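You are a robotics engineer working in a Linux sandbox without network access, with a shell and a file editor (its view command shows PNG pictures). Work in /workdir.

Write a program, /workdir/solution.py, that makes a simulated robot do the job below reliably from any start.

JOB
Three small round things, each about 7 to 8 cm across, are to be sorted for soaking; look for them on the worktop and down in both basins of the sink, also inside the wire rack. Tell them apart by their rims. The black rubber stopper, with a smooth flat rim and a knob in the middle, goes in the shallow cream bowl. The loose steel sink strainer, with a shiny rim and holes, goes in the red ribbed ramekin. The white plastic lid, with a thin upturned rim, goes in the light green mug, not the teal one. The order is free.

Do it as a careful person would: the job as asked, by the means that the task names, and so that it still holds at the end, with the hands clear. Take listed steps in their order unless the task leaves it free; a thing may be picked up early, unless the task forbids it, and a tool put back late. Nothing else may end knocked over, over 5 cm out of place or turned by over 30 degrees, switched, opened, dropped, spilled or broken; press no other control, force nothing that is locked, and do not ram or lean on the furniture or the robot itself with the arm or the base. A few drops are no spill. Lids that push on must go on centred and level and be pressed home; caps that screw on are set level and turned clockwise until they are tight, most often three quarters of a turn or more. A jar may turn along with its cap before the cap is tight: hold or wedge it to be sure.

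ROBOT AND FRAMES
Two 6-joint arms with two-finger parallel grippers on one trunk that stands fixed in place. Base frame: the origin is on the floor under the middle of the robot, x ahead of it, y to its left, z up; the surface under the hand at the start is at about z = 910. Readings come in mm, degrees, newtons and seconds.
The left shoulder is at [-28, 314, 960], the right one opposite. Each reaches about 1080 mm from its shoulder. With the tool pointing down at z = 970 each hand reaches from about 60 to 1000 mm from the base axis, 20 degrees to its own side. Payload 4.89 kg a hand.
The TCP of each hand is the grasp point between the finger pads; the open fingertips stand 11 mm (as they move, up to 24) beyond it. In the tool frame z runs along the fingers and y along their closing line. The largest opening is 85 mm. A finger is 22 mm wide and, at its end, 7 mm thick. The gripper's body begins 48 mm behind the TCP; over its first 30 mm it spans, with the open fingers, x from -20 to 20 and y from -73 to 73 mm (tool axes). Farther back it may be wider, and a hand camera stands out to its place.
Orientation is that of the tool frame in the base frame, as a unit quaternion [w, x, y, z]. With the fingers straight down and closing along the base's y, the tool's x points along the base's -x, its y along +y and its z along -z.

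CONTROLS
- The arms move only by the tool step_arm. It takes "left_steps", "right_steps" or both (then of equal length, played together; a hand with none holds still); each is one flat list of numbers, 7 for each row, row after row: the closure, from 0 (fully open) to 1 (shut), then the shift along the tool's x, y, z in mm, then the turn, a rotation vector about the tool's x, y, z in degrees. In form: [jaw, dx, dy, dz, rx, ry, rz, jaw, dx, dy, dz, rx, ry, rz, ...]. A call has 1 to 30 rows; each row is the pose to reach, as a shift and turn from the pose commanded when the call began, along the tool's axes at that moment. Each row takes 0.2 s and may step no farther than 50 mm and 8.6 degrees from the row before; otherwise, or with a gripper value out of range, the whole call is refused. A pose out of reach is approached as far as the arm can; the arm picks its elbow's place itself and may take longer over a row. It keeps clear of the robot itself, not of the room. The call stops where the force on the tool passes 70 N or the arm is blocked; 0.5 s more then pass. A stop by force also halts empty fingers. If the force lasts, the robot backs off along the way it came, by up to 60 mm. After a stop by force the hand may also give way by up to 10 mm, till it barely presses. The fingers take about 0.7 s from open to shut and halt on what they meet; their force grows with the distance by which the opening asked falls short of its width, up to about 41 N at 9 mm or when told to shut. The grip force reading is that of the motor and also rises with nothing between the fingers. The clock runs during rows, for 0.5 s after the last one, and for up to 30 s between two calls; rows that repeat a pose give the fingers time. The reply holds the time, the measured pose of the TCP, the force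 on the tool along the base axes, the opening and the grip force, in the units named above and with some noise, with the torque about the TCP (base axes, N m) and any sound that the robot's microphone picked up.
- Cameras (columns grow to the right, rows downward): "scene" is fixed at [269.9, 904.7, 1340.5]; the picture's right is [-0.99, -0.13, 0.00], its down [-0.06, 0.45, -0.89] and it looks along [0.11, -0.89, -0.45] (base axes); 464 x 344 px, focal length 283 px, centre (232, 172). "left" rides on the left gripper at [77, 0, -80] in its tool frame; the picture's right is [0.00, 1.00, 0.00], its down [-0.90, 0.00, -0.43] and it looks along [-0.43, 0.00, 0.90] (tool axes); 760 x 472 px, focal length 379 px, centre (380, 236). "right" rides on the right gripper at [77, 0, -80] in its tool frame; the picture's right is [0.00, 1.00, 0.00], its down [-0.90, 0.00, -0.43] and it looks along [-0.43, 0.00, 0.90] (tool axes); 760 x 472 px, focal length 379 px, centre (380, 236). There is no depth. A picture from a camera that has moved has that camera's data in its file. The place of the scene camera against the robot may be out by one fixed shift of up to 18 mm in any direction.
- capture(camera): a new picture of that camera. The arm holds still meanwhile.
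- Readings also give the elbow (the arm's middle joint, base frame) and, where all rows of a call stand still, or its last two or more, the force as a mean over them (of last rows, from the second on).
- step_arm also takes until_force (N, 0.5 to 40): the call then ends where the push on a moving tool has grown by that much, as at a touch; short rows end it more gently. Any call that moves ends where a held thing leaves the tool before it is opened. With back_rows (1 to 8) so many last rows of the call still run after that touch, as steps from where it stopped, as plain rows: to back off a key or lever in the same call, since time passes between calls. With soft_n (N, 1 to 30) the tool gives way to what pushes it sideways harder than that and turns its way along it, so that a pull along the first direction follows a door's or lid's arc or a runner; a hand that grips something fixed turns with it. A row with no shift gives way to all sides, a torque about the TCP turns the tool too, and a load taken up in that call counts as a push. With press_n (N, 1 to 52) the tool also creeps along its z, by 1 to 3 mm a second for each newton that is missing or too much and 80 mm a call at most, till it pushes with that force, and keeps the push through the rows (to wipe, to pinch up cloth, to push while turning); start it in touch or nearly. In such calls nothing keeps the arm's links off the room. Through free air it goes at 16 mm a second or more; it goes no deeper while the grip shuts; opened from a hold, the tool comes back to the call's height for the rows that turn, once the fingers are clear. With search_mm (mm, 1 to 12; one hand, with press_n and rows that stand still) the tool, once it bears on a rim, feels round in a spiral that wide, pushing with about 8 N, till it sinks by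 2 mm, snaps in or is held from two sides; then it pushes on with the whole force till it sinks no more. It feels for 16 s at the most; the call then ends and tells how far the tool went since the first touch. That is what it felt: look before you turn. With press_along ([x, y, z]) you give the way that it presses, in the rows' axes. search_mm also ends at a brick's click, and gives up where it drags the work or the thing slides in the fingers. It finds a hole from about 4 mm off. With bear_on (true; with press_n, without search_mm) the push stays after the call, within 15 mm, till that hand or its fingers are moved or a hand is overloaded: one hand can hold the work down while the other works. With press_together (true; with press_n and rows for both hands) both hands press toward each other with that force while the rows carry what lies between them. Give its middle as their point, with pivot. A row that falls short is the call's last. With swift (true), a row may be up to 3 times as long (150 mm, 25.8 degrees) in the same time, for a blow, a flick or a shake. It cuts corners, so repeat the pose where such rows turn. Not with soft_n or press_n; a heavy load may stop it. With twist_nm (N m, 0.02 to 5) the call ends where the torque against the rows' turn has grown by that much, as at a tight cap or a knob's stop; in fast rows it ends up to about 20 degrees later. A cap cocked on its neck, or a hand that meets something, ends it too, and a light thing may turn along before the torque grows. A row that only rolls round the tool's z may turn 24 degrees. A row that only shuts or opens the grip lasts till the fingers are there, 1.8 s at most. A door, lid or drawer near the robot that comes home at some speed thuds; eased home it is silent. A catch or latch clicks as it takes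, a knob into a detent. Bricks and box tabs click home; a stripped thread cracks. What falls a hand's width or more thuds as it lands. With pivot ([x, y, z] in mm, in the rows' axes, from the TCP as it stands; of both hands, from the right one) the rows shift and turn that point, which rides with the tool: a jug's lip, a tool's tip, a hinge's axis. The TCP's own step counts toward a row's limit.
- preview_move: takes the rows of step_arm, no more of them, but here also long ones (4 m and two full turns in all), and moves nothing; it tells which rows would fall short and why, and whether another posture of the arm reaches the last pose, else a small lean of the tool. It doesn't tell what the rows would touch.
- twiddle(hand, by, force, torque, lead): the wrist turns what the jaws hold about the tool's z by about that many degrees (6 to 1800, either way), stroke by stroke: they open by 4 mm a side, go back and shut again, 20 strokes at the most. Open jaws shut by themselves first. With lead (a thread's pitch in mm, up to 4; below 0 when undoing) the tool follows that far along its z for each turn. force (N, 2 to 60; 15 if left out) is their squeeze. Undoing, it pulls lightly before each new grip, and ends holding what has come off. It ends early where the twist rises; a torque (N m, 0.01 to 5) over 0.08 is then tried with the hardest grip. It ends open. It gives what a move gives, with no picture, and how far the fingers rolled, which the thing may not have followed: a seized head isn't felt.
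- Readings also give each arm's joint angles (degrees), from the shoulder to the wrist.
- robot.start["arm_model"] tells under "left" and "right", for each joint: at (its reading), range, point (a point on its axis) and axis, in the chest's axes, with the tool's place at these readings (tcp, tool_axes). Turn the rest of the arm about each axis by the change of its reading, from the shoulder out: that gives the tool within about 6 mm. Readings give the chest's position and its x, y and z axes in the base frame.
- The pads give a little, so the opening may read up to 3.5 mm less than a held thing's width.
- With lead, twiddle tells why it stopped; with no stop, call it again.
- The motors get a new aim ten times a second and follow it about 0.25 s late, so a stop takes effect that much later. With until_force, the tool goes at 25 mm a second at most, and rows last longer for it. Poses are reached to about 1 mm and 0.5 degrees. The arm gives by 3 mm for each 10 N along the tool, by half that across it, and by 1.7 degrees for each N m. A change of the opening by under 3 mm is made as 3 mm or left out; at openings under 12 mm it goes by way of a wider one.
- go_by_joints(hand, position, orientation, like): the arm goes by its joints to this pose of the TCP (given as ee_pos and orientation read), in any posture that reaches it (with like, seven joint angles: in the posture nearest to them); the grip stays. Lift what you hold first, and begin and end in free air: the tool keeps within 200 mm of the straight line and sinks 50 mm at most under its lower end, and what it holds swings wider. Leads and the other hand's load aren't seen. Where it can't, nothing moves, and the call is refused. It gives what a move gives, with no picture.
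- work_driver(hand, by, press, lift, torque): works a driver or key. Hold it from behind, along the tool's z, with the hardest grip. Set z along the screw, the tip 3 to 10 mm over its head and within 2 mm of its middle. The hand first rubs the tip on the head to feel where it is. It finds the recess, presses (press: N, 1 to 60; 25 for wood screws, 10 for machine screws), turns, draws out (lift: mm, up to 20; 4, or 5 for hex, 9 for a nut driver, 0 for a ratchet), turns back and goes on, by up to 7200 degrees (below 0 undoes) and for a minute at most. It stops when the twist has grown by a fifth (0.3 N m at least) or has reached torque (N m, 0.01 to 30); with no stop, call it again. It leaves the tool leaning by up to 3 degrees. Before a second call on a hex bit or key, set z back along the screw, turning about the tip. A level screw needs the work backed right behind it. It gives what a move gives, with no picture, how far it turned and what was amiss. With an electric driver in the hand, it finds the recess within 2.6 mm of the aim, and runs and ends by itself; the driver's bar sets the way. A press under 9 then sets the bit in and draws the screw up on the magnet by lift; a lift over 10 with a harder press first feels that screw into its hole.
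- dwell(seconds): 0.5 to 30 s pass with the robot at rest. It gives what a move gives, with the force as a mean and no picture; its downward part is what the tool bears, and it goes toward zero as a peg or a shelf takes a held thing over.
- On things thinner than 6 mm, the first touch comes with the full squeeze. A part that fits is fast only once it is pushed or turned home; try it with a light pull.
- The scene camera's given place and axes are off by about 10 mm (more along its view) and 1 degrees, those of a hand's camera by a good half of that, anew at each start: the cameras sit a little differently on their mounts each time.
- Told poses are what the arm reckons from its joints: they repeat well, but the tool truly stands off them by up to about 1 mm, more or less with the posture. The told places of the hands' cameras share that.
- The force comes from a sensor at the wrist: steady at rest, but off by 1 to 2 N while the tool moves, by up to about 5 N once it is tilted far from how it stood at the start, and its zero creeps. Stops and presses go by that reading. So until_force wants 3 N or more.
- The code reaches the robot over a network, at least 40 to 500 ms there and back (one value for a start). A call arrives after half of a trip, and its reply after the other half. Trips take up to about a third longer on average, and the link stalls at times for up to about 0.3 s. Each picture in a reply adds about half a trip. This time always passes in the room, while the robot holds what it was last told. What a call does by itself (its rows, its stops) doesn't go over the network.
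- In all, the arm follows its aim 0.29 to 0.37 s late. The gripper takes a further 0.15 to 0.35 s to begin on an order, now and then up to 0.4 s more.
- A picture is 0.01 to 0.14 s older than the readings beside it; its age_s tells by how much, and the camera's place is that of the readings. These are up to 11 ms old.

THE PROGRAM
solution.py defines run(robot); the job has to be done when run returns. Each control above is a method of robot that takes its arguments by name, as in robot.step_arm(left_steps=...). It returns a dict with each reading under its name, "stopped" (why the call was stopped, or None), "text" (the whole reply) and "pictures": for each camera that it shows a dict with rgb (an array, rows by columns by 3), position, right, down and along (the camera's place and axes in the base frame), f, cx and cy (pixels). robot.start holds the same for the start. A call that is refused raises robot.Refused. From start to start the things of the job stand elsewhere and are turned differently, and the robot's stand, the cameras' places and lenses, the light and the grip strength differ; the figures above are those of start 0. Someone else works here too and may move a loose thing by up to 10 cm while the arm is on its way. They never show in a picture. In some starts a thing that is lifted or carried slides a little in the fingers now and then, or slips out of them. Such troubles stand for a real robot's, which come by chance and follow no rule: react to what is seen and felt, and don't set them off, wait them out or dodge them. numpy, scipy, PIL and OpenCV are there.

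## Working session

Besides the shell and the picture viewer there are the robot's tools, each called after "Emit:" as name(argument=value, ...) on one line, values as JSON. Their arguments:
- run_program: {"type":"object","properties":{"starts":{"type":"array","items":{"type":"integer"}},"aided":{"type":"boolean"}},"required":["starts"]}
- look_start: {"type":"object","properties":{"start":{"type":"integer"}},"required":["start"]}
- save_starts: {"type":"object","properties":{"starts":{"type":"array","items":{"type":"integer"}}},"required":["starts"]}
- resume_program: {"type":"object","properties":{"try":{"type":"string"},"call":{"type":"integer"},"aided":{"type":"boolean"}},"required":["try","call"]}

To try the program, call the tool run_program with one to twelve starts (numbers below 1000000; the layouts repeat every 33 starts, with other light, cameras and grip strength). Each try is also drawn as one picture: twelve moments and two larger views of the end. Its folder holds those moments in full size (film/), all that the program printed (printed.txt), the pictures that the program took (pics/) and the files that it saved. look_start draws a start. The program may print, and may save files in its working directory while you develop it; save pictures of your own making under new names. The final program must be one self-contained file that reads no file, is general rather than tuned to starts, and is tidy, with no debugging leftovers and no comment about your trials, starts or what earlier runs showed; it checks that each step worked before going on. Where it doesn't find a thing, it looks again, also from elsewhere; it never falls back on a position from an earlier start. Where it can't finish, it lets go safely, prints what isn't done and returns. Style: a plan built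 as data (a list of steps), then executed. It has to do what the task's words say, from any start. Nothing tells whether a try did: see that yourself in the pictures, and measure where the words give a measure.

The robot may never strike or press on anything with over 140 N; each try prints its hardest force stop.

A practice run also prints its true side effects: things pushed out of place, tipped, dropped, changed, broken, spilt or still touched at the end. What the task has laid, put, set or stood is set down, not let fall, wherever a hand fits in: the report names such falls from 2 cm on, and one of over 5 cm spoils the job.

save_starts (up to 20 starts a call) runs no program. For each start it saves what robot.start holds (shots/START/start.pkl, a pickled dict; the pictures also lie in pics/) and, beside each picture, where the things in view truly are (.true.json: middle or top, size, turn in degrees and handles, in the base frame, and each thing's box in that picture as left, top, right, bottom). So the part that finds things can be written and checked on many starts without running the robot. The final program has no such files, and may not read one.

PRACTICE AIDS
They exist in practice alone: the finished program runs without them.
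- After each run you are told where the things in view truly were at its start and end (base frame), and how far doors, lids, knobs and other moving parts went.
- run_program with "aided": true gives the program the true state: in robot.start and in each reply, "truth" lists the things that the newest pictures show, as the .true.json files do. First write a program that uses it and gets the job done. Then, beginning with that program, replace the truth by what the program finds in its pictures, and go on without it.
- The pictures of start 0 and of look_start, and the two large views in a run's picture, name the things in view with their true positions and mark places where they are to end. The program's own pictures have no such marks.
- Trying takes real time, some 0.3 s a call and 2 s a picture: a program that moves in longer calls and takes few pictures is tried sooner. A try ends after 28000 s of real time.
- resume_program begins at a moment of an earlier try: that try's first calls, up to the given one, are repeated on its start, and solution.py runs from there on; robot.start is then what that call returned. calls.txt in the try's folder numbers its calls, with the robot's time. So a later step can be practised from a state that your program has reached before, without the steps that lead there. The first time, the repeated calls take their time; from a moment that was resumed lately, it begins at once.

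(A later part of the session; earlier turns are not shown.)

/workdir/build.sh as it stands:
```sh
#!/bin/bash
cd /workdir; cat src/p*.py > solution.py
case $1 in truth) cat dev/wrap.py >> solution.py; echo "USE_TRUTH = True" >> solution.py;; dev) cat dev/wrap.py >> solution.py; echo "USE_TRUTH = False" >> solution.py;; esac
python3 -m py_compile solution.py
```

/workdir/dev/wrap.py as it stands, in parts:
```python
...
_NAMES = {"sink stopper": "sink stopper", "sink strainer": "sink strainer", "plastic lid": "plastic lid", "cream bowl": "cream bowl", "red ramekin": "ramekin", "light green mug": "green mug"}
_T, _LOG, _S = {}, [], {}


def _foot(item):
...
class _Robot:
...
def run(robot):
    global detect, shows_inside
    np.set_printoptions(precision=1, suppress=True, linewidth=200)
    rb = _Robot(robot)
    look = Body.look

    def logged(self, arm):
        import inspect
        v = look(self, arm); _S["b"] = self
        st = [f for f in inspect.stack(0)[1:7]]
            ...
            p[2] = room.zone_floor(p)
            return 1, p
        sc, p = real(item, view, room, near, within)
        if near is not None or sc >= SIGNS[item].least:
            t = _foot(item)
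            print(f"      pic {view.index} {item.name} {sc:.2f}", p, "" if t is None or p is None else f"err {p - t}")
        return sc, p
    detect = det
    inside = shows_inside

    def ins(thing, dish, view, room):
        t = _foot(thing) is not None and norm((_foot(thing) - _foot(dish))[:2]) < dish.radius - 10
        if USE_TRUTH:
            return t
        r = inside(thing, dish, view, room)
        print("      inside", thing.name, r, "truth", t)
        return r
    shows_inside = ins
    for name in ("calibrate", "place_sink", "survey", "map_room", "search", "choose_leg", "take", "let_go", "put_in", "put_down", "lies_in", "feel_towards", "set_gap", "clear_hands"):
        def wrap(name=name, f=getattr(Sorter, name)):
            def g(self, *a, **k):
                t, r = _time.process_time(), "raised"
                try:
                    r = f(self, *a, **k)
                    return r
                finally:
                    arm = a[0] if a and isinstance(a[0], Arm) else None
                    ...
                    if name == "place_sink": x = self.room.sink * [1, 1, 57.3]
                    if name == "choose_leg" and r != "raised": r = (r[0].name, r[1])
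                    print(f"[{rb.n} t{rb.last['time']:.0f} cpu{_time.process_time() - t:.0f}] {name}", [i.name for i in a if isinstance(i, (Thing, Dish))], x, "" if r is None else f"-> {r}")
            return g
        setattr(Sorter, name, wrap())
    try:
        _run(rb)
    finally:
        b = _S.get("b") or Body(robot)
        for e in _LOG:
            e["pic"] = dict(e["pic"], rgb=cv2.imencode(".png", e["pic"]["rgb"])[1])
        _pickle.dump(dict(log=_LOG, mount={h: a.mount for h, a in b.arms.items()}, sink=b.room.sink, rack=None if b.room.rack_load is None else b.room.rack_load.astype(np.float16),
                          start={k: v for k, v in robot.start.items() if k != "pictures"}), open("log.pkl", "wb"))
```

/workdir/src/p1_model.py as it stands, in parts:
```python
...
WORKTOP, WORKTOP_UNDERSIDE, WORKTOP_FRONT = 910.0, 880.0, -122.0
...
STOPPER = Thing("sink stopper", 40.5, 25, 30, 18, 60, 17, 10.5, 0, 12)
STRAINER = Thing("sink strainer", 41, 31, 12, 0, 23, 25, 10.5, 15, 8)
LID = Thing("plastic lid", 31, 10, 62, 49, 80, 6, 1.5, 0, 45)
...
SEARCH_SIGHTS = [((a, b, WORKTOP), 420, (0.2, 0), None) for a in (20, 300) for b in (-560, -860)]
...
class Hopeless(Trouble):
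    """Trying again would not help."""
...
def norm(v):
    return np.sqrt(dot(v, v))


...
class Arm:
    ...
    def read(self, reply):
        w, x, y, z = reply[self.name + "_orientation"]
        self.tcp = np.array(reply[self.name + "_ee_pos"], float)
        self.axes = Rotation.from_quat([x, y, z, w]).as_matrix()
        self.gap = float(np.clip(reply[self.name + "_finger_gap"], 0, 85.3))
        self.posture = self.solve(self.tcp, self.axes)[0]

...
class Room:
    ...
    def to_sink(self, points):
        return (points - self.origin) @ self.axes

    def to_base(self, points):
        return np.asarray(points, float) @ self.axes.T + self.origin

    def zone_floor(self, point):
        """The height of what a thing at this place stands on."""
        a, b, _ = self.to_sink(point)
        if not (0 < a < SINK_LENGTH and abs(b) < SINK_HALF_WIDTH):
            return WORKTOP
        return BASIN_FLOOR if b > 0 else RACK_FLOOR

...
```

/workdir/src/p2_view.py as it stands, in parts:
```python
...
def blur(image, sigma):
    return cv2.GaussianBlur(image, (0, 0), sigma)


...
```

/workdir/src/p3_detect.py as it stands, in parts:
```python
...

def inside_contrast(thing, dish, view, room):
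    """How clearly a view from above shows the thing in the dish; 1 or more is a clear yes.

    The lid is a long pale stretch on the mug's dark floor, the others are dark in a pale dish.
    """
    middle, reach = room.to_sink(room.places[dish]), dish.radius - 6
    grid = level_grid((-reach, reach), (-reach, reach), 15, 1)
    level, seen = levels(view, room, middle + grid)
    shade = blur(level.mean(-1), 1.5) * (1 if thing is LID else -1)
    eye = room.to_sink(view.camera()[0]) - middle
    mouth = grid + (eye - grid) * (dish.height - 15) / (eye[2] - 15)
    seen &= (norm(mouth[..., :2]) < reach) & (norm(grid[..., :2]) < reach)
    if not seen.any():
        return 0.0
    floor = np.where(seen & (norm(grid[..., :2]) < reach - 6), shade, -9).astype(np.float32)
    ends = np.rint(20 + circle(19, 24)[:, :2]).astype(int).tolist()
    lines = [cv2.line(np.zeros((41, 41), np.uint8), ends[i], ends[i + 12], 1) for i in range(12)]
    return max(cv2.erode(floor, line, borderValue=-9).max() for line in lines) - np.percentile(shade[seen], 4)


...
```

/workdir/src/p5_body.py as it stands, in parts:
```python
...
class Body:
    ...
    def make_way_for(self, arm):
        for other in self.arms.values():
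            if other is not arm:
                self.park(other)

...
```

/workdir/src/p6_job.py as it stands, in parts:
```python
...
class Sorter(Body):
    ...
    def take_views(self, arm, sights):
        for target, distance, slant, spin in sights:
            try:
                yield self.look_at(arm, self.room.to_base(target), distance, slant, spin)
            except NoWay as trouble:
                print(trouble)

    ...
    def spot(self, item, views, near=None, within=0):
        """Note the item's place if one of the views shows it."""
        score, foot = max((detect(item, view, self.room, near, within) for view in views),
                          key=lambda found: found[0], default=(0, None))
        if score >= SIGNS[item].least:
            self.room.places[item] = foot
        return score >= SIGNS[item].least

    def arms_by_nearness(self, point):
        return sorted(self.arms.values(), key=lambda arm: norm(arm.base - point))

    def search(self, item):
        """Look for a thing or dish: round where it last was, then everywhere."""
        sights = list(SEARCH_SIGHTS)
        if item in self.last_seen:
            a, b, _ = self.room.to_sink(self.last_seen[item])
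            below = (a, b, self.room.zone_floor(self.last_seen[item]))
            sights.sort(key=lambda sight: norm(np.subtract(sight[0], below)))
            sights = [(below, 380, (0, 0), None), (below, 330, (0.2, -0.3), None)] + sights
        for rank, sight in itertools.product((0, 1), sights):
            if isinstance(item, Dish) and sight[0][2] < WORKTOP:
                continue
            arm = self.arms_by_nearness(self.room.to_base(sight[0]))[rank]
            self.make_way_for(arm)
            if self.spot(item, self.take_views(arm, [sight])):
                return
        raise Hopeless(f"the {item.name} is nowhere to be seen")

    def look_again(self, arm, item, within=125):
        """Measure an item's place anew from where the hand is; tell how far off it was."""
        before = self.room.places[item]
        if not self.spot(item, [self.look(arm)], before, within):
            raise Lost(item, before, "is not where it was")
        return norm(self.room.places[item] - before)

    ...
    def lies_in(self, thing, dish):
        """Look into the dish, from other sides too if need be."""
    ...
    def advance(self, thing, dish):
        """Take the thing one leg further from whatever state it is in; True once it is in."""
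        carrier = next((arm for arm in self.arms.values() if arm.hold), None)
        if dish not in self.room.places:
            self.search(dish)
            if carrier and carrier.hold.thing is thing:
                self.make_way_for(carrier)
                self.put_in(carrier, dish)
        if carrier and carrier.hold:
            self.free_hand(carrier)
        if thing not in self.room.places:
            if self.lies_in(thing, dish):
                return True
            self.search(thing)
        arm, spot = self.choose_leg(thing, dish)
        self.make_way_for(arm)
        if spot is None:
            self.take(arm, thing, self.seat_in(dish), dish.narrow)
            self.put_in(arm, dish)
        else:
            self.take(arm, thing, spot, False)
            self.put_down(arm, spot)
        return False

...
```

```bash
cd /workdir && grep -B7 -A5 "fingers missed" runs/011*/printed.txt | cut -d/ -f2- | sed 's/printed.txt//' | cut -c1-170; grep -h "in hand" runs/011*/printed.txt | awk '{printf "%s | ", $0}' | sed 's/ *in hand off//g'
```

```text
011_start2/-[47 t176 cpu0] set_gap [] right tcp [ 709.4 -679.1 1172.3] lean 16 gap 60.4 F [0.0, 0.2, -0.7] 
011_start2/-      pic 17 sink stopper 1.54 [546.1 311.6 638. ] err [-0.9 -0.4  0. ]
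011_start2/-      pic 18 sink stopper 1.35 [546.  312.1 638. ] err [-1.   0.1  0. ]
011_start2/-[55 t207 cpu0] feel_towards [] right tcp [551.3 309.3 675.2] lean 20 gap 60.4 F [-0.1, 0.0, -0.4] aim [550.8 309.3 674.6] -> False
011_start2/-[56 t209 cpu0] set_gap [] right tcp [551.3 309.3 675.3] lean 20 gap 18.0 F [-0.3, -0.1, -0.5] 
011_start2/-[57 t211 cpu0] set_gap [] right tcp [551.3 309.3 675.3] lean 20 gap 60.0 F [-0.2, 0.0, -0.6] 
011_start2/-[58 t215 cpu2] take ['sink stopper'] right tcp [592.6 284.7 805.6] lean 20 gap 60.0 F [-0.3, 0.0, -0.7] -> raised
011_start2/:the fingers missed the sink stopper
011_start2/-[58 t215 cpu1] choose_leg ['sink stopper', 'cream bowl']  -> ('right', None)
011_start2/-[59 t217 cpu0] set_gap [] right tcp [592.6 284.8 805.6] lean 20 gap 60.0 F [-0.2, -0.3, -0.6] 
011_start2/-      pic 19 sink stopper 0.78 [555.1 232.9 638. ] err [-0.9 -0.1  0. ]
011_start2/-[61 t219 cpu0] take ['sink stopper'] right tcp [591.7 285.6 805.4] lean 20 gap 60.0 F [0.0, 0.2, -0.8] -> raised
011_start2/-the right hand cannot get at the sink stopper
--
011_start7/-[31 t94 cpu0] choose_leg ['plastic lid', 'light green mug']  -> ('right', None)
011_start7/-[33 t132 cpu0] set_gap [] right tcp [ 305.1 -503.5 1317.4] lean 0 gap 80.3 F [0.2, 0.4, 0.1] 
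011_start7/-      pic 14 plastic lid 1.38 [497.5 -91.8 910. ] err [-0.5 -0.8  0. ]
011_start7/-[36 t143 cpu0] feel_towards [] right tcp [497.6 -91.5 930.3] lean 0 gap 80.3 F [0.2, 0.4, 0.6] aim [497.5 -91.8 930.1] -> False
011_start7/-[37 t145 cpu0] set_gap [] right tcp [497.7 -91.7 930.9] lean 0 gap 49.3 F [0.0, 1.0, 3.4] 
011_start7/-[38 t147 cpu0] set_gap [] right tcp [497.5 -91.8 929.9] lean 0 gap 80.3 F [0.3, 1.1, 0.0] 
011_start7/-[39 t150 cpu1] take ['plastic lid'] right tcp [ 497.5  -91.9 1020. ] lean 0 gap 80.3 F [0.0, 0.9, -0.3] -> raised
011_start7/:the fingers missed the plastic lid
011_start7/-[39 t150 cpu0] choose_leg ['plastic lid', 'light green mug']  -> ('right', None)
011_start7/-[40 t152 cpu0] set_gap [] right tcp [ 497.5  -91.9 1019.9] lean 0 gap 80.3 F [-0.2, 0.8, -0.3] 
011_start7/-      pic 15 plastic lid 0.85 [ 464.6 -155.   910. ] err [-0.4 -1.   0. ]
011_start7/-      pic 16 plastic lid 1.46 [ 464.5 -154.9  910. ] err [-0.5 -0.9  0. ]
011_start7/-[45 t162 cpu0] feel_towards [] right tcp [ 464.3 -155.   929.8] lean 0 gap 80.3 F [0.3, 1.2, -0.2] aim [ 464.5 -154.9  930.1] -> False
 [ 0.9  0.1 -1.2] tilt 2 model 0.5 | [ 1.  -0.1 -1.2] tilt 1 model 0.2 | [-1.5 -0.7  0.2] tilt 0 model 0.4 | [ 1.   0.3 -1. ] tilt 0 model 0.4 | [-0.2 -0.1 -0.4] tilt 1 model 0.8 | [0.3 0.  4.4] tilt 0 model 0.0 | [-0.9  0.5 -1. ] tilt 7 model 6.3 | [-0.8  0.6 -0.3] tilt 0 model 0.3 | [-1.7  0.2 -0.2] tilt 0 model 0.5 | [ 0.7 -0.1 -0.1] tilt 0 model 0.3 | [ 1.7 -0.  -0.3] tilt 0 model 0.3 | [ 1.1 -0.3  0.7] tilt 0 model 0.1 | [ 0.4 -0.1  0.2] tilt 1 model 0.9 | [-0.3  0.1 -0.4] tilt 5 model 4.8 | [ 0.5  0.5 -0.1] tilt 5 model 4.9 | [0.2 0.5 0.4] tilt 1 model 0.6 | [-0.2  0.2  0.3] tilt 0 model 0.4 | [-1.1 -0.  -0.4] tilt 0 model 0.1 | [-1.2  1.  -0.5] tilt 0 model 0.1 |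 [5.2 0.2 6.8] tilt 7 model 10.1 | [ 5.9 -0.   6.4] tilt 7 model 10.1 | [-1.1  0.3  0. ] tilt 1 model 0.5 | 
```

```bash
cd /workdir && python3 - <<'E'
s=open('src/p3_detect.py').read()
s=s.replace('''def inside_contrast(thing, dish, view, room):
    """How clearly a view from above shows the thing in the dish; 1 or more is a clear yes.

    The lid is a long pale stretch on the mug's dark floor, the others are dark in a pale dish.
    """''','''# The least contrast of a thing in its dish: the lid is pale on a dark floor, the others are dark.
CONTRASTS = {LID: 1.0, STOPPER: -1.5, STRAINER: -1.1}


def inside_contrast(thing, dish, view, room):
    """How clearly a long stretch of a dish's floor has the thing's shade; 1 or more is a yes."""''')
s=s.replace("blur(level.mean(-1), 1.5) * (1 if thing is LID else -1)","blur(level.mean(-1), 1.5) / CONTRASTS[thing]")
open('src/p3_detect.py','w').write(s)

s=open('src/p6_job.py').read()
a,b=s.index("    def search(self"),s.index("    def look_again")
s=s[:a]+'''    def look_for(self, item, sights, rank=0):
        """Look through the sights with the nearer arm (rank 0) or the other, till the item shows."""
        for sight in sights:
            if isinstance(item, Thing) or sight[0][2] == WORKTOP:
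                arm = self.arms_by_nearness(self.room.to_base(sight[0]))[rank]
                self.make_way_for(arm)
                if self.spot(item, self.take_views(arm, [sight])):
                    return True
        return False

    def sights_round(self, place):
        below = (*self.room.to_sink(place)[:2], self.room.zone_floor(place))
        return [(below, 380, (0, 0), None), (below, 330, (0.2, -0.3), None)]

    def search(self, item):
        """Look for a thing or dish: round where it last was, then everywhere."""
        sights = SEARCH_SIGHTS
        if item in self.last_seen:
            nearby = self.sights_round(self.last_seen[item])
            sights = nearby + sorted(sights, key=lambda sight: norm(np.subtract(sight[0], nearby[0][0])))
        if not (self.look_for(item, sights) or self.look_for(item, sights, 1)):
            raise Hopeless(f"the {item.name} is nowhere to be seen")

'''+s[b:]
s=s.replace('''        if thing not in self.room.places:
            if self.lies_in(thing, dish):
                return True
            self.search(thing)
''','''        if thing not in self.room.places:
            last = self.last_seen.get(thing, self.room.places[dish])
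            astray = norm((last - self.room.places[dish])[:2]) > dish.radius
            if not (astray and self.look_for(thing, self.sights_round(last))):
                if self.lies_in(thing, dish):
                    return True
                self.search(thing)
''')
open('src/p6_job.py','w').write(s)

s=open('dev/wrap.py').read()
s=s.replace("global detect, shows_inside","global detect, inside_contrast")
a,b=s.index("    inside = shows_inside"),s.index('    for name in ("calibrate"')
s=s[:a]+'''    inside = inside_contrast

    def ins(thing, dish, view, room):
        t = _foot(thing) is not None and _foot(dish) is not None and norm((_foot(thing) - _foot(dish))[:2]) < dish.radius - 10
        r = inside(thing, dish, view, room)
        print("      inside", thing.name, round(float(r), 2), "truth", t)
        if _T:
            _V[thing.name] = (bool(t), round(float(r), 1), _T.get(_NAMES[thing.name], {}).get("tilt"))
        return r
    inside_contrast = ins
'''+s[b:]
s=s.replace("_T, _LOG, _S = {}, [], {}\n",'''_T, _LOG, _S, _V = {}, [], {}, {}
import builtins as _b


def print(*a):
    with open("trace.txt", "a") as f:
        _b.print(*a, file=f)
    t = str(a[0])
    if t[0] not in " [" and " is in the " not in t:
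        _b.print(t[:110])
''')
s=s.replace('''        b = _S.get("b")''','''        _b.print(list(_V.values()))
        b = _S.get("b")''')
s=s.replace('"search", ','"search", "look_for", ')
open('dev/wrap.py','w').write(s)
E
./build.sh dev
```

```text
(no output)
```

Emit:
run_program(starts=[4,8,9,10,11,12,15,16,17,18,19,20], aided=true)

```text
start 4: the program ran to its end; ended at 416 s after 113 calls; force stops 0; side effects: none; picture: runs/012_start4/film.png
truly, at the start (base frame, mm): sink stopper middle [907.0, 462.0, 650.0], turned -156.0 degrees; cream bowl middle [798.0, -459.0, 932.0], turned -76.0 degrees; sink strainer middle [837.0, -77.0, 671.0], turned -90.0 degrees; ramekin middle [524.0, -696.0, 933.0], turned -152.0 degrees; plastic lid middle [491.0, -425.0, 915.0], turned -58.0 degrees; green mug middle [715.0, -711.0, 955.0], turned 151.0 degrees
truly, at the end (base frame, mm): sink stopper middle [798.0, -459.0, 929.0], turned 90.0 degrees; cream bowl middle [798.0, -459.0, 932.0], turned -76.0 degrees; sink strainer middle [524.0, -697.0, 951.0], turned -139.0 degrees; ramekin middle [524.0, -697.0, 933.0], turned -152.0 degrees; green mug middle [715.0, -711.0, 955.0], turned 151.0 degrees
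truly, parts that move: dishwasher program dial turns from 0 (shut) to 240 (open) degrees: 0 at the start, 0 to 0 on the way, 0 at the end; tap lever turns from 0 (shut) to 30 (open) degrees: -0 at the start, -0 to -0 on the way, -0 at the end; temperature collar turns from 0 (shut) to 90 (open) degrees: -0 at the start, -0 to -0 on the way, -0 at the end; tap spout turns from 0 (shut) to 60 (open) degrees: 0 at the start, 0 to 0 on the way, 0 at the end; soap pump slides from 0 (shut) to 13 (open) mm: -0 at the start, -0 to -0 on the way, -0 at the end; grinding plate turns from 0 (shut) to 360 (open) degrees: 0 at the start, 0 to 0 on the way, 0 at the end
[(True, 1.3, 0), (True, 1.8, 0), (True, 2.0, 1)]

start 8: the program ran to its end; ended at 353 s after 101 calls; force stops 0; side effects: none; picture: runs/012_start8/film.png
truly, at the start (base frame, mm): sink stopper middle [897.0, 542.0, 650.0], turned -106.0 degrees; cream bowl middle [817.0, -259.0, 932.0], turned -109.0 degrees; sink strainer middle [838.0, 23.0, 671.0], turned -90.0 degrees; ramekin middle [509.0, -339.0, 933.0], turned -86.0 degrees; plastic lid middle [649.0, -116.0, 915.0], turned -68.0 degrees; green mug middle [729.0, -554.0, 955.0], turned 150.0 degrees
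truly, at the end (base frame, mm): sink stopper middle [817.0, -260.0, 929.0], turned 179.0 degrees; cream bowl middle [817.0, -259.0, 932.0], turned -109.0 degrees; sink strainer middle [509.0, -340.0, 951.0], turned -75.0 degrees; ramekin middle [509.0, -339.0, 933.0], turned -86.0 degrees; green mug middle [729.0, -554.0, 955.0], turned 150.0 degrees
truly, parts that move: dishwasher program dial turns from 0 (shut) to 240 (open) degrees: 0 at the start, 0 to 0 on the way, 0 at the end; tap lever turns from 0 (shut) to 30 (open) degrees: -0 at the start, -0 to -0 on the way, -0 at the end; tap spout turns from 0 (shut) to 60 (open) degrees: 0 at the start, 0 to 0 on the way, 0 at the end; grinding plate turns from 0 (shut) to 360 (open) degrees: 0 at the start, 0 to 0 on the way, 0 at the end; disposer button slides from 0 (shut) to 5 (open) mm: -0 at the start, -0 to -0 on the way, -0 at the end; right sink cupboard door turns from 0 (shut) to 108 (open) degrees: 0 at the start, 0 to 0 on the way, 0 at the end
[(True, 1.3, 0), (True, 1.8, 0), (True, 2.3, 1)]

start 9: the program ran to its end; ended at 333 s after 102 calls; force stops 0; side effects: none; picture: runs/012_start9/film.png
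truly, at the start (base frame, mm): sink stopper middle [755.0, 848.0, 650.0], turned 104.0 degrees; cream bowl middle [819.0, -64.0, 932.0], turned -87.0 degrees; sink strainer middle [737.0, 273.0, 671.0], turned -90.0 degrees; ramekin middle [442.0, -199.0, 933.0], turned -162.0 degrees; plastic lid middle [382.0, 322.0, 915.0], turned 127.0 degrees; green mug middle [606.0, -64.0, 955.0], turned 171.0 degrees
truly, at the end (base frame, mm): cream bowl middle [819.0, -64.0, 932.0], turned -87.0 degrees; sink strainer middle [443.0, -199.0, 951.0], turned -135.0 degrees; ramekin middle [442.0, -199.0, 933.0], turned -162.0 degrees; green mug middle [606.0, -64.0, 955.0], turned 171.0 degrees
truly, parts that move: tap lever turns from 0 (shut) to 30 (open) degrees: -0 at the start, -0 to -0 on the way, -0 at the end; temperature collar turns from 0 (shut) to 90 (open) degrees: -0 at the start, -0 to -0 on the way, -0 at the end; tap spout turns from 0 (shut) to 60 (open) degrees: 0 at the start, 0 to 0 on the way, 0 at the end; soap pump slides from 0 (shut) to 13 (open) mm: -0 at the start, -0 to -0 on the way, -0 at the end; grinding plate turns from 0 (shut) to 360 (open) degrees: 0 at the start, 0 to 0 on the way, 0 at the end; left sink cupboard door turns from 0 (shut) to 108 (open) degrees: 0 at the start, 0 to 0 on the way, 0 at the end; right sink cupboard door turns from 0 (shut) to 108 (open) degrees: 0 at the start, 0 to 0 on the way, 0 at the end
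[(True, 1.7, 0), (True, 1.5, 0), (True, 1.4, 1)]

start 10: the program ran to its end; ended at 989 s after 234 calls; force stops 0; side effects: jar lid was dropped, not set down; picture: runs/012_start10/film.png
truly, at the start (base frame, mm): sink stopper middle [703.0, 441.0, 650.0], turned 128.0 degrees; cream bowl middle [653.0, -298.0, 932.0], turned 45.0 degrees; sink strainer middle [787.0, -27.0, 671.0], turned -90.0 degrees; ramekin middle [559.0, -499.0, 933.0], turned 120.0 degrees; plastic lid middle [444.0, -96.0, 915.0], turned 57.0 degrees; green mug middle [865.0, -297.0, 955.0], turned -8.0 degrees
truly, at the end (base frame, mm): sink stopper middle [656.0, -300.0, 929.0], turned -59.0 degrees; cream bowl middle [653.0, -298.0, 932.0], turned 45.0 degrees; sink strainer middle [559.0, -500.0, 951.0], turned -150.0 degrees; ramekin middle [559.0, -500.0, 933.0], turned 120.0 degrees; plastic lid middle [656.0, -24.0, 708.0], turned -99.0 degrees; green mug middle [865.0, -297.0, 955.0], turned -8.0 degrees
truly, parts that move: dishwasher program dial turns from 0 (shut) to 240 (open) degrees: 0 at the start, 0 to 0 on the way, 0 at the end; tap lever turns from 0 (shut) to 30 (open) degrees: -0 at the start, -0 to -0 on the way, -0 at the end; tap spout turns from 0 (shut) to 60 (open) degrees: 0 at the start, 0 to 0 on the way, 0 at the end; soap pump slides from 0 (shut) to 13 (open) mm: -0 at the start, -0 to -0 on the way, -0 at the end; disposer button slides from 0 (shut) to 5 (open) mm: -0 at the start, -0 to -0 on the way, -0 at the end; grinding plate turns from 0 (shut) to 360 (open) degrees: 0 at the start, 0 to 0 on the way, 0 at the end
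the plastic lid slipped out of the fingers
sort: the plastic lid is nowhere to be seen
the plastic lid is NOT in the light green mug
[(False, 0.5, 85), (True, 1.9, 0), (True, 2.1, 1)]

start 11: the program ran to its end; ended at 354 s after 108 calls; force stops 0; side effects: none; picture: runs/012_start11/film.png
truly, at the start (base frame, mm): sink stopper middle [859.0, 467.0, 650.0], turned 111.0 degrees; cream bowl middle [803.0, -391.0, 932.0], turned 14.0 degrees; sink strainer middle [837.0, -27.0, 671.0], turned -90.0 degrees; ramekin middle [571.0, -407.0, 933.0], turned 30.0 degrees; plastic lid middle [704.0, -172.0, 915.0], turned -176.0 degrees; green mug middle [733.0, -613.0, 955.0], turned 43.0 degrees
truly, at the end (base frame, mm): sink stopper middle [803.0, -391.0, 929.0], turned 35.0 degrees; cream bowl middle [803.0, -391.0, 932.0], turned 14.0 degrees; sink strainer middle [571.0, -403.0, 951.0], turned -59.0 degrees; ramekin middle [570.0, -404.0, 933.0], turned 30.0 degrees; green mug middle [733.0, -613.0, 955.0], turned 43.0 degrees
truly, parts that move: dishwasher program dial turns from 0 (shut) to 240 (open) degrees: 0 at the start, 0 to 0 on the way, 0 at the end; tap lever turns from 0 (shut) to 30 (open) degrees: -0 at the start, -0 to -0 on the way, -0 at the end; tap spout turns from 0 (shut) to 60 (open) degrees: 0 at the start, 0 to 0 on the way, 0 at the end; soap pump slides from 0 (shut) to 13 (open) mm: -0 at the start, -0 to -0 on the way, -0 at the end; grinding plate turns from 0 (shut) to 360 (open) degrees: 0 at the start, 0 to 0 on the way, 0 at the end
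the fingers missed the plastic lid
[(True, 1.5, 0), (True, 1.6, 0), (True, 1.8, 2)]

start 12: the program ran to its end; ended at 344 s after 101 calls; force stops 0; side effects: none; picture: runs/012_start12/film.png
truly, at the start (base frame, mm): sink stopper middle [578.0, 435.0, 650.0], turned 67.0 degrees; cream bowl middle [486.0, -170.0, 932.0], turned -90.0 degrees; sink strainer middle [638.0, 73.0, 671.0], turned -90.0 degrees; ramekin middle [331.0, -394.0, 933.0], turned 28.0 degrees; plastic lid middle [307.0, -171.0, 915.0], turned 44.0 degrees; green mug middle [606.0, -396.0, 955.0], turned -146.0 degrees
truly, at the end (base frame, mm): sink stopper middle [487.0, -170.0, 929.0], turned 6.0 degrees; cream bowl middle [486.0, -170.0, 932.0], turned -90.0 degrees; sink strainer middle [331.0, -395.0, 951.0], turned -135.0 degrees; ramekin middle [331.0, -395.0, 933.0], turned 28.0 degrees; plastic lid middle [621.0, -387.0, 922.0], turned 12.0 degrees; green mug middle [606.0, -396.0, 955.0], turned -146.0 degrees
truly, parts that move: tap lever turns from 0 (shut) to 30 (open) degrees: -0 at the start, -0 to -0 on the way, -0 at the end; temperature collar turns from 0 (shut) to 90 (open) degrees: -0 at the start, -0 to -0 on the way, -0 at the end; tap spout turns from 0 (shut) to 60 (open) degrees: 0 at the start, 0 to 0 on the way, 0 at the end; soap pump slides from 0 (shut) to 13 (open) mm: -0 at the start, -0 to -0 on the way, -0 at the end; grinding plate turns from 0 (shut) to 360 (open) degrees: 0 at the start, 0 to 0 on the way, 0 at the end; disposer button slides from 0 (shut) to 5 (open) mm: -0 at the start, -0 to -0 on the way, -0 at the end
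[(True, 1.4, 0), (True, 1.4, 0), (True, 2.1, 1)]

start 15: the program ran to its end; ended at 377 s after 109 calls; force stops 0; side effects: none; picture: runs/012_start15/film.png
truly, at the start (base frame, mm): sink stopper middle [776.0, 430.0, 650.0], turned 92.0 degrees; cream bowl middle [825.0, -358.0, 932.0], turned 147.0 degrees; sink strainer middle [837.0, -27.0, 671.0], turned -90.0 degrees; ramekin middle [631.0, -560.0, 933.0], turned 77.0 degrees; plastic lid middle [573.0, -228.0, 915.0], turned -128.0 degrees; green mug middle [855.0, -609.0, 955.0], turned -131.0 degrees
truly, at the end (base frame, mm): sink stopper middle [826.0, -358.0, 929.0], turned 31.0 degrees; cream bowl middle [825.0, -358.0, 932.0], turned 147.0 degrees; sink strainer middle [632.0, -562.0, 951.0], turned -120.0 degrees; ramekin middle [631.0, -560.0, 933.0], turned 77.0 degrees; green mug middle [856.0, -608.0, 955.0], turned -132.0 degrees
truly, parts that move: dishwasher program dial turns from 0 (shut) to 240 (open) degrees: 0 at the start, 0 to 0 on the way, 0 at the end; tap lever turns from 0 (shut) to 30 (open) degrees: -0 at the start, -0 to -0 on the way, -0 at the end; temperature collar turns from 0 (shut) to 90 (open) degrees: -0 at the start, -0 to -0 on the way, -0 at the end; tap spout turns from 0 (shut) to 60 (open) degrees: 0 at the start, 0 to 0 on the way, 0 at the end; soap pump slides from 0 (shut) to 13 (open) mm: -0 at the start, -0 to -0 on the way, -0 at the end; grinding plate turns from 0 (shut) to 360 (open) degrees: 0 at the start, 0 to 0 on the way, 0 at the end; disposer button slides from 0 (shut) to 5 (open) mm: -0 at the start, -0 to -0 on the way, -0 at the end
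[(True, 1.2, 0), (True, 1.8, 0), (True, 2.1, 3)]

start 16: the program ran to its end; ended at 469 s after 156 calls; force stops 0; side effects: none; picture: runs/012_start16/film.png
truly, at the start (base frame, mm): sink stopper middle [313.0, 964.0, 650.0], turned 33.0 degrees; cream bowl middle [826.0, 349.0, 932.0], turned 54.0 degrees; sink strainer middle [646.0, 609.0, 671.0], turned -45.0 degrees; ramekin middle [743.0, 92.0, 933.0], turned -54.0 degrees; plastic lid middle [624.0, 188.0, 915.0], turned -117.0 degrees; green mug middle [900.0, 46.0, 955.0], turned 68.0 degrees; tap spout middle [525.0, 932.0, 1233.0], turned to 0.0 degrees (shut 0.0, open 60.0); tap lever middle [678.0, 917.0, 1109.0], turned to -0.0 degrees (shut 0.0, open 30.0); temperature collar middle [675.0, 936.0, 1097.0], turned to -0.0 degrees (shut 0.0, open 90.0)
truly, at the end (base frame, mm): sink stopper middle [828.0, 349.0, 929.0], turned 15.0 degrees; cream bowl middle [826.0, 349.0, 932.0], turned 54.0 degrees; sink strainer middle [741.0, 90.0, 951.0], turned -103.0 degrees; ramekin middle [743.0, 91.0, 933.0], turned -54.0 degrees; plastic lid middle [894.0, 28.0, 922.0], turned -111.0 degrees; green mug middle [900.0, 46.0, 955.0], turned 68.0 degrees
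truly, parts that move: tap spout turns from 0 (shut) to 60 (open) degrees: 0 at the start, 0 to 0 on the way, 0 at the end; tap lever turns from 0 (shut) to 30 (open) degrees: -0 at the start, -0 to -0 on the way, -0 at the end; temperature collar turns from 0 (shut) to 90 (open) degrees: -0 at the start, -0 to -0 on the way, -0 at the end; soap pump slides from 0 (shut) to 13 (open) mm: -0 at the start, -0 to -0 on the way, -0 at the end; grinding plate turns from 0 (shut) to 360 (open) degrees: 0 at the start, 0 to 0 on the way, 0 at the end
the sink stopper slipped out of the fingers
the sink stopper does not settle in the cream bowl
[(True, 1.6, 0), (True, 1.6, 0), (True, 1.7, 8)]

start 17: the program ran to its end; ended at 338 s after 96 calls; force stops 0; side effects: none; picture: runs/012_start17/film.png
truly, at the start (base frame, mm): sink stopper middle [828.0, 832.0, 650.0], turned 75.0 degrees; cream bowl middle [700.0, 28.0, 932.0], turned -90.0 degrees; sink strainer middle [788.0, 223.0, 671.0], turned -90.0 degrees; ramekin middle [559.0, -181.0, 933.0], turned -75.0 degrees; plastic lid middle [481.0, 251.0, 915.0], turned -14.0 degrees; green mug middle [923.0, -149.0, 955.0], turned 11.0 degrees
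truly, at the end (base frame, mm): sink stopper middle [702.0, 27.0, 929.0], turned 14.0 degrees; cream bowl middle [700.0, 28.0, 932.0], turned -90.0 degrees; sink strainer middle [560.0, -183.0, 951.0], turned -120.0 degrees; ramekin middle [559.0, -182.0, 933.0], turned -75.0 degrees; green mug middle [923.0, -149.0, 955.0], turned 11.0 degrees
truly, parts that move: disposer button slides from 0 (shut) to 5 (open) mm: -0 at the start, -0 to -0 on the way, -0 at the end; tap lever turns from 0 (shut) to 30 (open) degrees: -0 at the start, -0 to -0 on the way, -0 at the end; temperature collar turns from 0 (shut) to 90 (open) degrees: -0 at the start, -0 to -0 on the way, -0 at the end; tap spout turns from 0 (shut) to 60 (open) degrees: 0 at the start, 0 to 0 on the way, 0 at the end; soap pump slides from 0 (shut) to 13 (open) mm: -0 at the start, -0 to -0 on the way, -0 at the end; grinding plate turns from 0 (shut) to 360 (open) degrees: 0 at the start, 0 to 0 on the way, 0 at the end
[(True, 1.5, 0), (True, 1.6, 0), (True, 2.1, 2)]

start 18: the program ran to its end; ended at 524 s after 193 calls; force stops 0; side effects: none; picture: runs/012_start18/film.png
truly, at the start (base frame, mm): sink stopper middle [759.0, 399.0, 650.0], turned 0.0 degrees; cream bowl middle [600.0, -138.0, 932.0], turned -90.0 degrees; sink strainer middle [688.0, 23.0, 671.0], turned -90.0 degrees; ramekin middle [445.0, -338.0, 933.0], turned -103.0 degrees; plastic lid middle [463.0, -117.0, 915.0], turned -80.0 degrees; green mug middle [588.0, -325.0, 955.0], turned 116.0 degrees
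truly, at the end (base frame, mm): sink stopper middle [599.0, -138.0, 929.0], turned -45.0 degrees; cream bowl middle [600.0, -138.0, 932.0], turned -90.0 degrees; sink strainer middle [445.0, -338.0, 951.0], turned -123.0 degrees; ramekin middle [445.0, -338.0, 933.0], turned -103.0 degrees; plastic lid middle [597.0, -341.0, 922.0], turned -114.0 degrees; green mug middle [588.0, -324.0, 955.0], turned 116.0 degrees
truly, parts that move: tap lever turns from 0 (shut) to 30 (open) degrees: -0 at the start, -0 to -0 on the way, -0 at the end; temperature collar turns from 0 (shut) to 90 (open) degrees: -0 at the start, -0 to -0 on the way, -0 at the end; tap spout turns from 0 (shut) to 60 (open) degrees: 0 at the start, 0 to 0 on the way, 0 at the end; soap pump slides from 0 (shut) to 13 (open) mm: -0 at the start, -0 to -0 on the way, -0 at the end; disposer button slides from 0 (shut) to 5 (open) mm: -0 at the start, -0 to -0 on the way, -0 at the end; grinding plate turns from 0 (shut) to 360 (open) degrees: 0 at the start, 0 to 0 on the way, 0 at the end
the red ramekin is not where it was
the red ramekin is not where it was
the red ramekin is not where it was
the red ramekin is not where it was
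the red ramekin is not where it was
the red ramekin is not where it was
the red ramekin is not where it was
the red ramekin is not where it was
the red ramekin is not where it was
sort: the sink strainer would not go in
the sink strainer is NOT in the red ramekin
[(True, 1.1, 0), (True, 1.9, 0)]

start 19: the program ran to its end; ended at 366 s after 106 calls; force stops 0; side effects: none; picture: runs/012_start19/film.png
truly, at the start (base frame, mm): sink stopper middle [815.0, 206.0, 650.0], turned 127.0 degrees; cream bowl middle [813.0, -425.0, 932.0], turned 148.0 degrees; sink strainer middle [787.0, -177.0, 671.0], turned -90.0 degrees; ramekin middle [583.0, -842.0, 933.0], turned -103.0 degrees; plastic lid middle [544.0, -582.0, 915.0], turned 144.0 degrees; green mug middle [766.0, -808.0, 955.0], turned 167.0 degrees
truly, at the end (base frame, mm): sink stopper middle [813.0, -425.0, 929.0], turned 86.0 degrees; cream bowl middle [813.0, -425.0, 932.0], turned 148.0 degrees; sink strainer middle [583.0, -843.0, 951.0], turned -165.0 degrees; ramekin middle [583.0, -842.0, 933.0], turned -103.0 degrees; green mug middle [766.0, -808.0, 955.0], turned 167.0 degrees
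truly, parts that move: tap lever turns from 0 (shut) to 30 (open) degrees: -0 at the start, -0 to -0 on the way, -0 at the end; temperature collar turns from 0 (shut) to 90 (open) degrees: -0 at the start, -0 to -0 on the way, -0 at the end; tap spout turns from 0 (shut) to 60 (open) degrees: 0 at the start, 0 to 0 on the way, 0 at the end; soap pump slides from 0 (shut) to 13 (open) mm: -0 at the start, -0 to -0 on the way, -0 at the end; grinding plate turns from 0 (shut) to 360 (open) degrees: 0 at the start, 0 to 0 on the way, 0 at the end; disposer button slides from 0 (shut) to 5 (open) mm: -0 at the start, -0 to -0 on the way, -0 at the end
the fingers missed the plastic lid
[(True, 1.4, 0), (True, 1.7, 0), (True, 1.8, 2)]

start 20: the program ran to its end; ended at 347 s after 103 calls; force stops 0; side effects: none; picture: runs/012_start20/film.png
truly, at the start (base frame, mm): sink stopper middle [831.0, 894.0, 650.0], turned -11.0 degrees; cream bowl middle [877.0, 14.0, 932.0], turned -10.0 degrees; sink strainer middle [788.0, 323.0, 671.0], turned -90.0 degrees; ramekin middle [460.0, -126.0, 933.0], turned -1.0 degrees; plastic lid middle [561.0, 181.0, 915.0], turned -154.0 degrees; green mug middle [605.0, -318.0, 955.0], turned -50.0 degrees; dishwasher program dial middle [433.0, -115.0, 777.0], turned to 0.0 degrees (shut 0.0, open 240.0)
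truly, at the end (base frame, mm): sink stopper middle [878.0, 13.0, 929.0], turned -69.0 degrees; cream bowl middle [877.0, 14.0, 932.0], turned -10.0 degrees; sink strainer middle [460.0, -127.0, 951.0], turned -133.0 degrees; ramekin middle [460.0, -127.0, 933.0], turned -1.0 degrees; plastic lid middle [592.0, -303.0, 922.0], turned 160.0 degrees; green mug middle [604.0, -318.0, 955.0], turned -50.0 degrees
truly, parts that move: dishwasher program dial turns from 0 (shut) to 240 (open) degrees: 0 at the start, 0 to 0 on the way, 0 at the end; tap lever turns from 0 (shut) to 30 (open) degrees: -0 at the start, -0 to -0 on the way, -0 at the end; temperature collar turns from 0 (shut) to 90 (open) degrees: -0 at the start, -0 to -0 on the way, -0 at the end; tap spout turns from 0 (shut) to 60 (open) degrees: 0 at the start, 0 to 0 on the way, 0 at the end; grinding plate turns from 0 (shut) to 360 (open) degrees: 0 at the start, 0 to 0 on the way, 0 at the end; disposer button slides from 0 (shut) to 5 (open) mm: -0 at the start, -0 to -0 on the way, -0 at the end
the fingers missed the plastic lid
[(True, 1.1, 0), (True, 1.8, 0), (True, 1.8, 1)]
```

```bash
cd /workdir; sed -n '/map_room/,$p' runs/012_start10/trace.txt | head -16 | cut -c1-190; echo; sed -n '/choose_leg..\(.sink stopper\)/,/choose_leg..\(.sink strainer\)/p' runs/012_start16/trace.txt | grep -v set_gap | head -70 | cut -c1-170; echo; grep -B8 -m1 -A6 "not where" runs/012_start18/trace.txt | cut -c1-170
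```

```text
[31 t104 cpu52] map_room []  
[31 t104 cpu0] choose_leg ['plastic lid', 'light green mug']  -> ('right', None)
[33 t142 cpu0] set_gap [] right tcp [ 305.  -503.  1317.7] lean 0 gap 80.4 F [-0.4, 0.2, 0.0] 
      pic 14 plastic lid 1.44 [444.7 -97.3 910. ] err [ 0.7 -1.3  0. ]
[36 t154 cpu0] feel_towards [] right tcp [445.6 -96.7 930.2] lean 0 gap 80.1 F [-0.1, 0.2, 0.4] aim [444.7 -97.3 930.1] -> False
[37 t156 cpu0] set_gap [] right tcp [445.6 -96.7 930.4] lean 0 gap 61.2 F [-0.1, 0.1, 0.8] 
[38 t159 cpu1] take ['plastic lid'] right tcp [ 444.5  -97.6 1019.8] lean 0 gap 61.2 F [-0.2, 0.1, -0.2] 
   call 39 STOPPED stopped in row 6 (right hand): the held thing left the tool; the commanded pose is now the measured one 85.2 49.1
[39 t161 cpu0] put_in ['light green mug'] right tcp [ 582.7  -99.5 1074.2] lean 1 gap 49.1 F [-0.7, 0.4, 0.3] -> raised
the plastic lid slipped out of the fingers
[43 t168 cpu1] look_for ['plastic lid']  -> False
      pic 17 light green mug 1.16 [ 846.9 -295.3  910. ] err [ 0.2 -0.8  0. ]
      inside plastic lid 0.39 truth False
      pic 18 light green mug 1.20 [ 846.9 -293.7  910. ] err [0.2 0.8 0. ]
      inside plastic lid 0.42 truth False
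      pic 19 light green mug 1.09 [ 848.7 -297.1  910. ] err [ 2.  -2.7  0. ]

[51 t177 cpu1] choose_leg ['sink stopper', 'cream bowl']  -> ('left', None)
      pic 18 sink stopper 1.15 [311.2 964.5 638. ] err [-1.8  0.5  0. ]
[56 t203 cpu0] feel_towards [] left tcp [311.9 964.1 672.9] lean 0 gap 60.5 F [0.2, -0.7, 0.7] aim [311.2 964.5 672.2] -> False
   call 58 STOPPED stopped in row 14 (left hand): the held thing left the tool; the commanded pose is now the measured one 16.0 85.3
[58 t209 cpu4] take ['sink stopper'] left tcp [311.4 965.  811.2] lean 0 gap 16.0 F [0.3, -0.3, 0.7] -> raised
the sink stopper slipped out of the fingers
      pic 19 sink stopper 0.67 [375.2 968.2 638. ] err [ 0.2 -4.8 29. ]
[60 t211 cpu0] look_for ['sink stopper']  -> True
[60 t211 cpu1] choose_leg ['sink stopper', 'cream bowl']  -> ('left', None)
      pic 20 sink stopper 1.06 [375.2 966.6 638. ] err [ 0.2 -6.4 29. ]
[65 t226 cpu0] feel_towards [] left tcp [374.9 966.3 672. ] lean 0 gap 60.5 F [0.8, -0.8, 0.6] aim [375.2 966.6 672.2] -> False
[67 t232 cpu1] take ['sink stopper'] left tcp [374.8 965.8 813. ] lean 0 gap 28.3 F [-0.1, 0.2, 0.4] 
      in hand off [-7.3  1.4  7.9] tilt 26 model 0.6
      pic 21 cream bowl 0.56 [826.1 349.3 910. ] err [0.1 0.3 0. ]
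      in hand off [-7.5  1.3  7.3] tilt 26 model 0.3
      pic 22 cream bowl 0.58 [826.1 349.4 910. ] err [0.1 0.4 0. ]
[74 t251 cpu0] feel_towards [] left tcp [826.1 349.4 973.9] lean 0 gap 27.3 F [0.7, -0.5, 1.2] aim [825.8 349.5 937.8] -> True
[75 t253 cpu0] let_go [] left tcp [ 825.3  349.2 1042.2] lean 0 gap 27.3 F [0.5, -0.7, -0.3] -> False
      in hand off [-8.   1.3  8.2] tilt 24 model 0.3
      pic 23 cream bowl 0.57 [827.1 348.9 910. ] err [ 1.1 -0.1  0. ]
[79 t261 cpu0] feel_towards [] left tcp [827.7 348.7 973.3] lean 0 gap 27.3 F [0.8, 0.0, 1.0] aim [826.8 348.9 937.8] -> True
[80 t263 cpu0] let_go [] left tcp [ 826.2  348.5 1042.7] lean 0 gap 27.3 F [0.2, 0.2, 0.1] -> False
      in hand off [-7.5  1.1  8.3] tilt 23 model 0.3
      pic 24 cream bowl 0.58 [826.1 349.2 910. ] err [0.1 0.2 0. ]
[84 t271 cpu0] feel_towards [] left tcp [825.8 349.  972.9] lean 0 gap 27.3 F [1.2, -0.8, 0.8] aim [825.8 349.2 937.8] -> True
[85 t273 cpu0] let_go [] left tcp [ 825.6  348.8 1041.6] lean 0 gap 27.3 F [0.8, -0.4, 0.2] -> False
      in hand off [-7.6  0.5  7.6] tilt 22 model 0.5
      pic 25 cream bowl 0.58 [826.1 349.2 910. ] err [0.1 0.2 0. ]
[89 t281 cpu0] feel_towards [] left tcp [825.9 348.5 972.2] lean 0 gap 27.3 F [-0.3, -0.3, 0.3] aim [825.8 349.2 937.8] -> True
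[90 t284 cpu0] let_go [] left tcp [ 826.4  349.9 1042.3] lean 0 gap 27.3 F [-0.2, -0.6, -0.7] -> False
      in hand off [-6.7  0.4  7.8] tilt 20 model 0.6
      pic 26 cream bowl 0.58 [826.  349.5 910. ] err [0.  0.5 0. ]
[94 t292 cpu0] feel_towards [] left tcp [826.2 349.9 971.9] lean 0 gap 27.3 F [1.0, -0.8, 1.0] aim [825.7 349.5 937.8] -> True
[95 t294 cpu0] let_go [] left tcp [ 825.8  349.6 1041.9] lean 1 gap 27.3 F [0.0, -0.1, 0.9] -> False
      in hand off [-7.2  0.9  8.5] tilt 20 model 0.2
      pic 27 cream bowl 0.58 [826.1 349.  910. ] err [0.1 0.  0. ]
[99 t302 cpu0] feel_towards [] left tcp [825.9 348.8 971.5] lean 0 gap 27.3 F [-0.2, -0.8, 1.5] aim [825.7 349.  937.8] -> True
[100 t304 cpu0] let_go [] left tcp [ 825.5  348.7 1041.4] lean 0 gap 27.3 F [0.7, -0.4, 0.8] -> False
      in hand off [-6.9  1.   7.7] tilt 20 model 0.2
      pic 28 cream bowl 0.58 [826. 349. 910.] err [0. 0. 0.]
[102 t306 cpu4] put_in ['cream bowl'] left tcp [ 865.8  349.  1042. ] lean 0 gap 27.3 F [-0.4, -1.7, 0.5] -> raised
the sink stopper does not settle in the cream bowl
[102 t306 cpu0] put_down [] left tcp [ 865.8  349.  1042. ] lean 0 gap 27.3 F [-0.4, -1.7, 0.5] -> raised
[102 t306 cpu0] put_down [] left tcp [ 865.8  349.  1042. ] lean 0 gap 27.3 F [-0.4, -1.7, 0.5] -> raised
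[102 t306 cpu0] put_down [] left tcp [ 865.8  349.  1042. ] lean 0 gap 27.3 F [-0.4, -1.7, 0.5] -> raised
[102 t306 cpu0] put_down [] left tcp [ 865.8  349.  1042. ] lean 0 gap 27.3 F [-0.4, -1.7, 0.5] -> raised
[102 t306 cpu0] put_down [] left tcp [ 865.8  349.  1042. ] lean 0 gap 27.3 F [-0.4, -1.7, 0.5] -> raised
[102 t306 cpu0] put_down [] left tcp [ 865.8  349.  1042. ] lean 0 gap 27.3 F [-0.4, -1.7, 0.5] -> raised
[104 t317 cpu0] feel_towards [] left tcp [590.9 286.2 963.8] lean 0 gap 27.3 F [-0.8, -0.5, 0.5] aim [590.3 285.8 929.8] -> True
[105 t319 cpu0] let_go [] left tcp [ 589.9  285.8 1034.3] lean 0 gap 27.3 F [0.8, -0.4, 0.8] -> False
[105 t319 cpu0] put_down [] left tcp [ 589.9  285.8 1034.3] lean 0 gap 27.3 F [0.8, -0.4, 0.8] -> raised
[105 t319 cpu0] put_down [] left tcp [ 589.9  285.8 1034.3] lean 0 gap 27.3 F [0.8, -0.4, 0.8] -> raised
[107 t327 cpu0] feel_towards [] left tcp [926.5 201.8 967.2] lean 10 gap 26.9 F [1.2, 0.0, 2.6] aim [926.2 201.9 929.4] -> True
[108 t329 cpu0] let_go [] left tcp [ 926.3  201.5 1033.2] lean 10 gap 26.9 F [1.5, -0.5, 0.7] -> False
[108 t329 cpu0] put_down [] left tcp [ 926.3  201.5 1033.2] lean 10 gap 26.9 F [1.5, -0.5, 0.7] -> raised
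[110 t338 cpu0] feel_towards [] left tcp [547.5 285.6 962.7] lean 0 gap 26.9 F [0.3, 0.0, 1.0] aim [547.9 285.7 929.8] -> True
[111 t340 cpu0] let_go [] left tcp [ 548.4  286.2 1034. ] lean 0 gap 26.9 F [0.0, -0.1, 1.0] -> False
[111 t340 cpu0] put_down [] left tcp [ 548.4  286.2 1034. ] lean 0 gap 26.9 F [0.0, -0.1, 1.0] -> raised
[113 t346 cpu0] feel_towards [] left tcp [653.5 392.1 961.3] lean 0 gap 26.9 F [0.3, -0.8, 1.0] aim [653.6 391.9 929.8] -> True
[114 t348 cpu0] let_go [] left tcp [ 653.3  392.  1034.1] lean 0 gap 26.9 F [0.3, -0.1, 0.9] -> False
[114 t348 cpu0] put_down [] left tcp [ 653.3  392.  1034.1] lean 0 gap 26.9 F [0.3, -0.1, 0.9] -> raised
[116 t355 cpu0] feel_towards [] left tcp [569.9 306.9 960.4] lean 0 gap 26.9 F [1.0, 0.4, 0.5] aim [569.  306.9 929.8] -> True
[118 t359 cpu0] let_go [] left tcp [ 568.4  306.9 1033.7] lean 0 gap 59.6 F [0.6, 0.0, 1.2] -> True
[118 t359 cpu0] put_down [] left tcp [ 568.4  306.9 1033.7] lean 0 gap 59.6 F [0.6, 0.0, 1.2] 
[118 t359 cpu0] choose_leg ['sink stopper', 'cream bowl']  -> ('left', None)
      pic 29 sink stopper 1.57 [576.2 306.9 910. ] err [ 0.2 -0.1  0. ]
      pic 30 sink stopper 1.53 [575.7 306.9 910. ] err [-0.3 -0.1  0. ]
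[124 t371 cpu0] feel_towards [] left tcp [576.6 306.8 944.4] lean 0 gap 59.6 F [-0.5, -0.1, 0.9] aim [575.7 306.9 944.2] -> False
[126 t375 cpu1] take ['sink stopper'] left tcp [ 575.5  306.5 1033.3] lean 0 gap 26.5 F [1.1, -0.4, 0.9] 
      in hand off [-1.  -0.   0.3] tilt 0 model 0.1

      in hand off [ 2.1 -0.1 -0.8] tilt 1 model 0.1
      pic 22 red ramekin 0.79 [ 443.4 -339.7  910. ] err [-1.6 -1.7 -0. ]
[78 t264 cpu0] feel_towards [] left tcp [ 444.3 -338.6  971.4] lean 10 gap 12.1 F [-0.2, -0.3, 1.2] aim [ 444.2 -338.3  957.2] -> True
[79 t266 cpu0] set_gap [] left tcp [ 444.3 -338.6  971.4] lean 10 gap 23.6 F [0.3, -0.5, 0.2] 
[80 t268 cpu0] let_go [] left tcp [ 444.3 -338.5 1061.2] lean 10 gap 23.6 F [0.3, -0.2, 0.0] -> True
[80 t268 cpu1] put_in ['red ramekin'] left tcp [ 444.3 -338.5 1061.2] lean 10 gap 23.6 F [0.3, -0.2, 0.0] 
      pic 23 red ramekin 0.03 [ 437.2 -331.6  910. ] err [-7.8  6.4 -0. ]
[84 t284 cpu0] lies_in ['sink strainer', 'red ramekin']  -> raised
the red ramekin is not where it was
      pic 26 red ramekin 0.38 [ 442.8 -339.1  910. ] err [-2.2 -1.1 -0. ]
[90 t292 cpu2] look_for ['red ramekin']  -> True
[90 t292 cpu2] search ['red ramekin']  
      pic 27 red ramekin 0.00 None 
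[92 t295 cpu0] lies_in ['sink strainer', 'red ramekin']  -> raised
the red ramekin is not where it was
```

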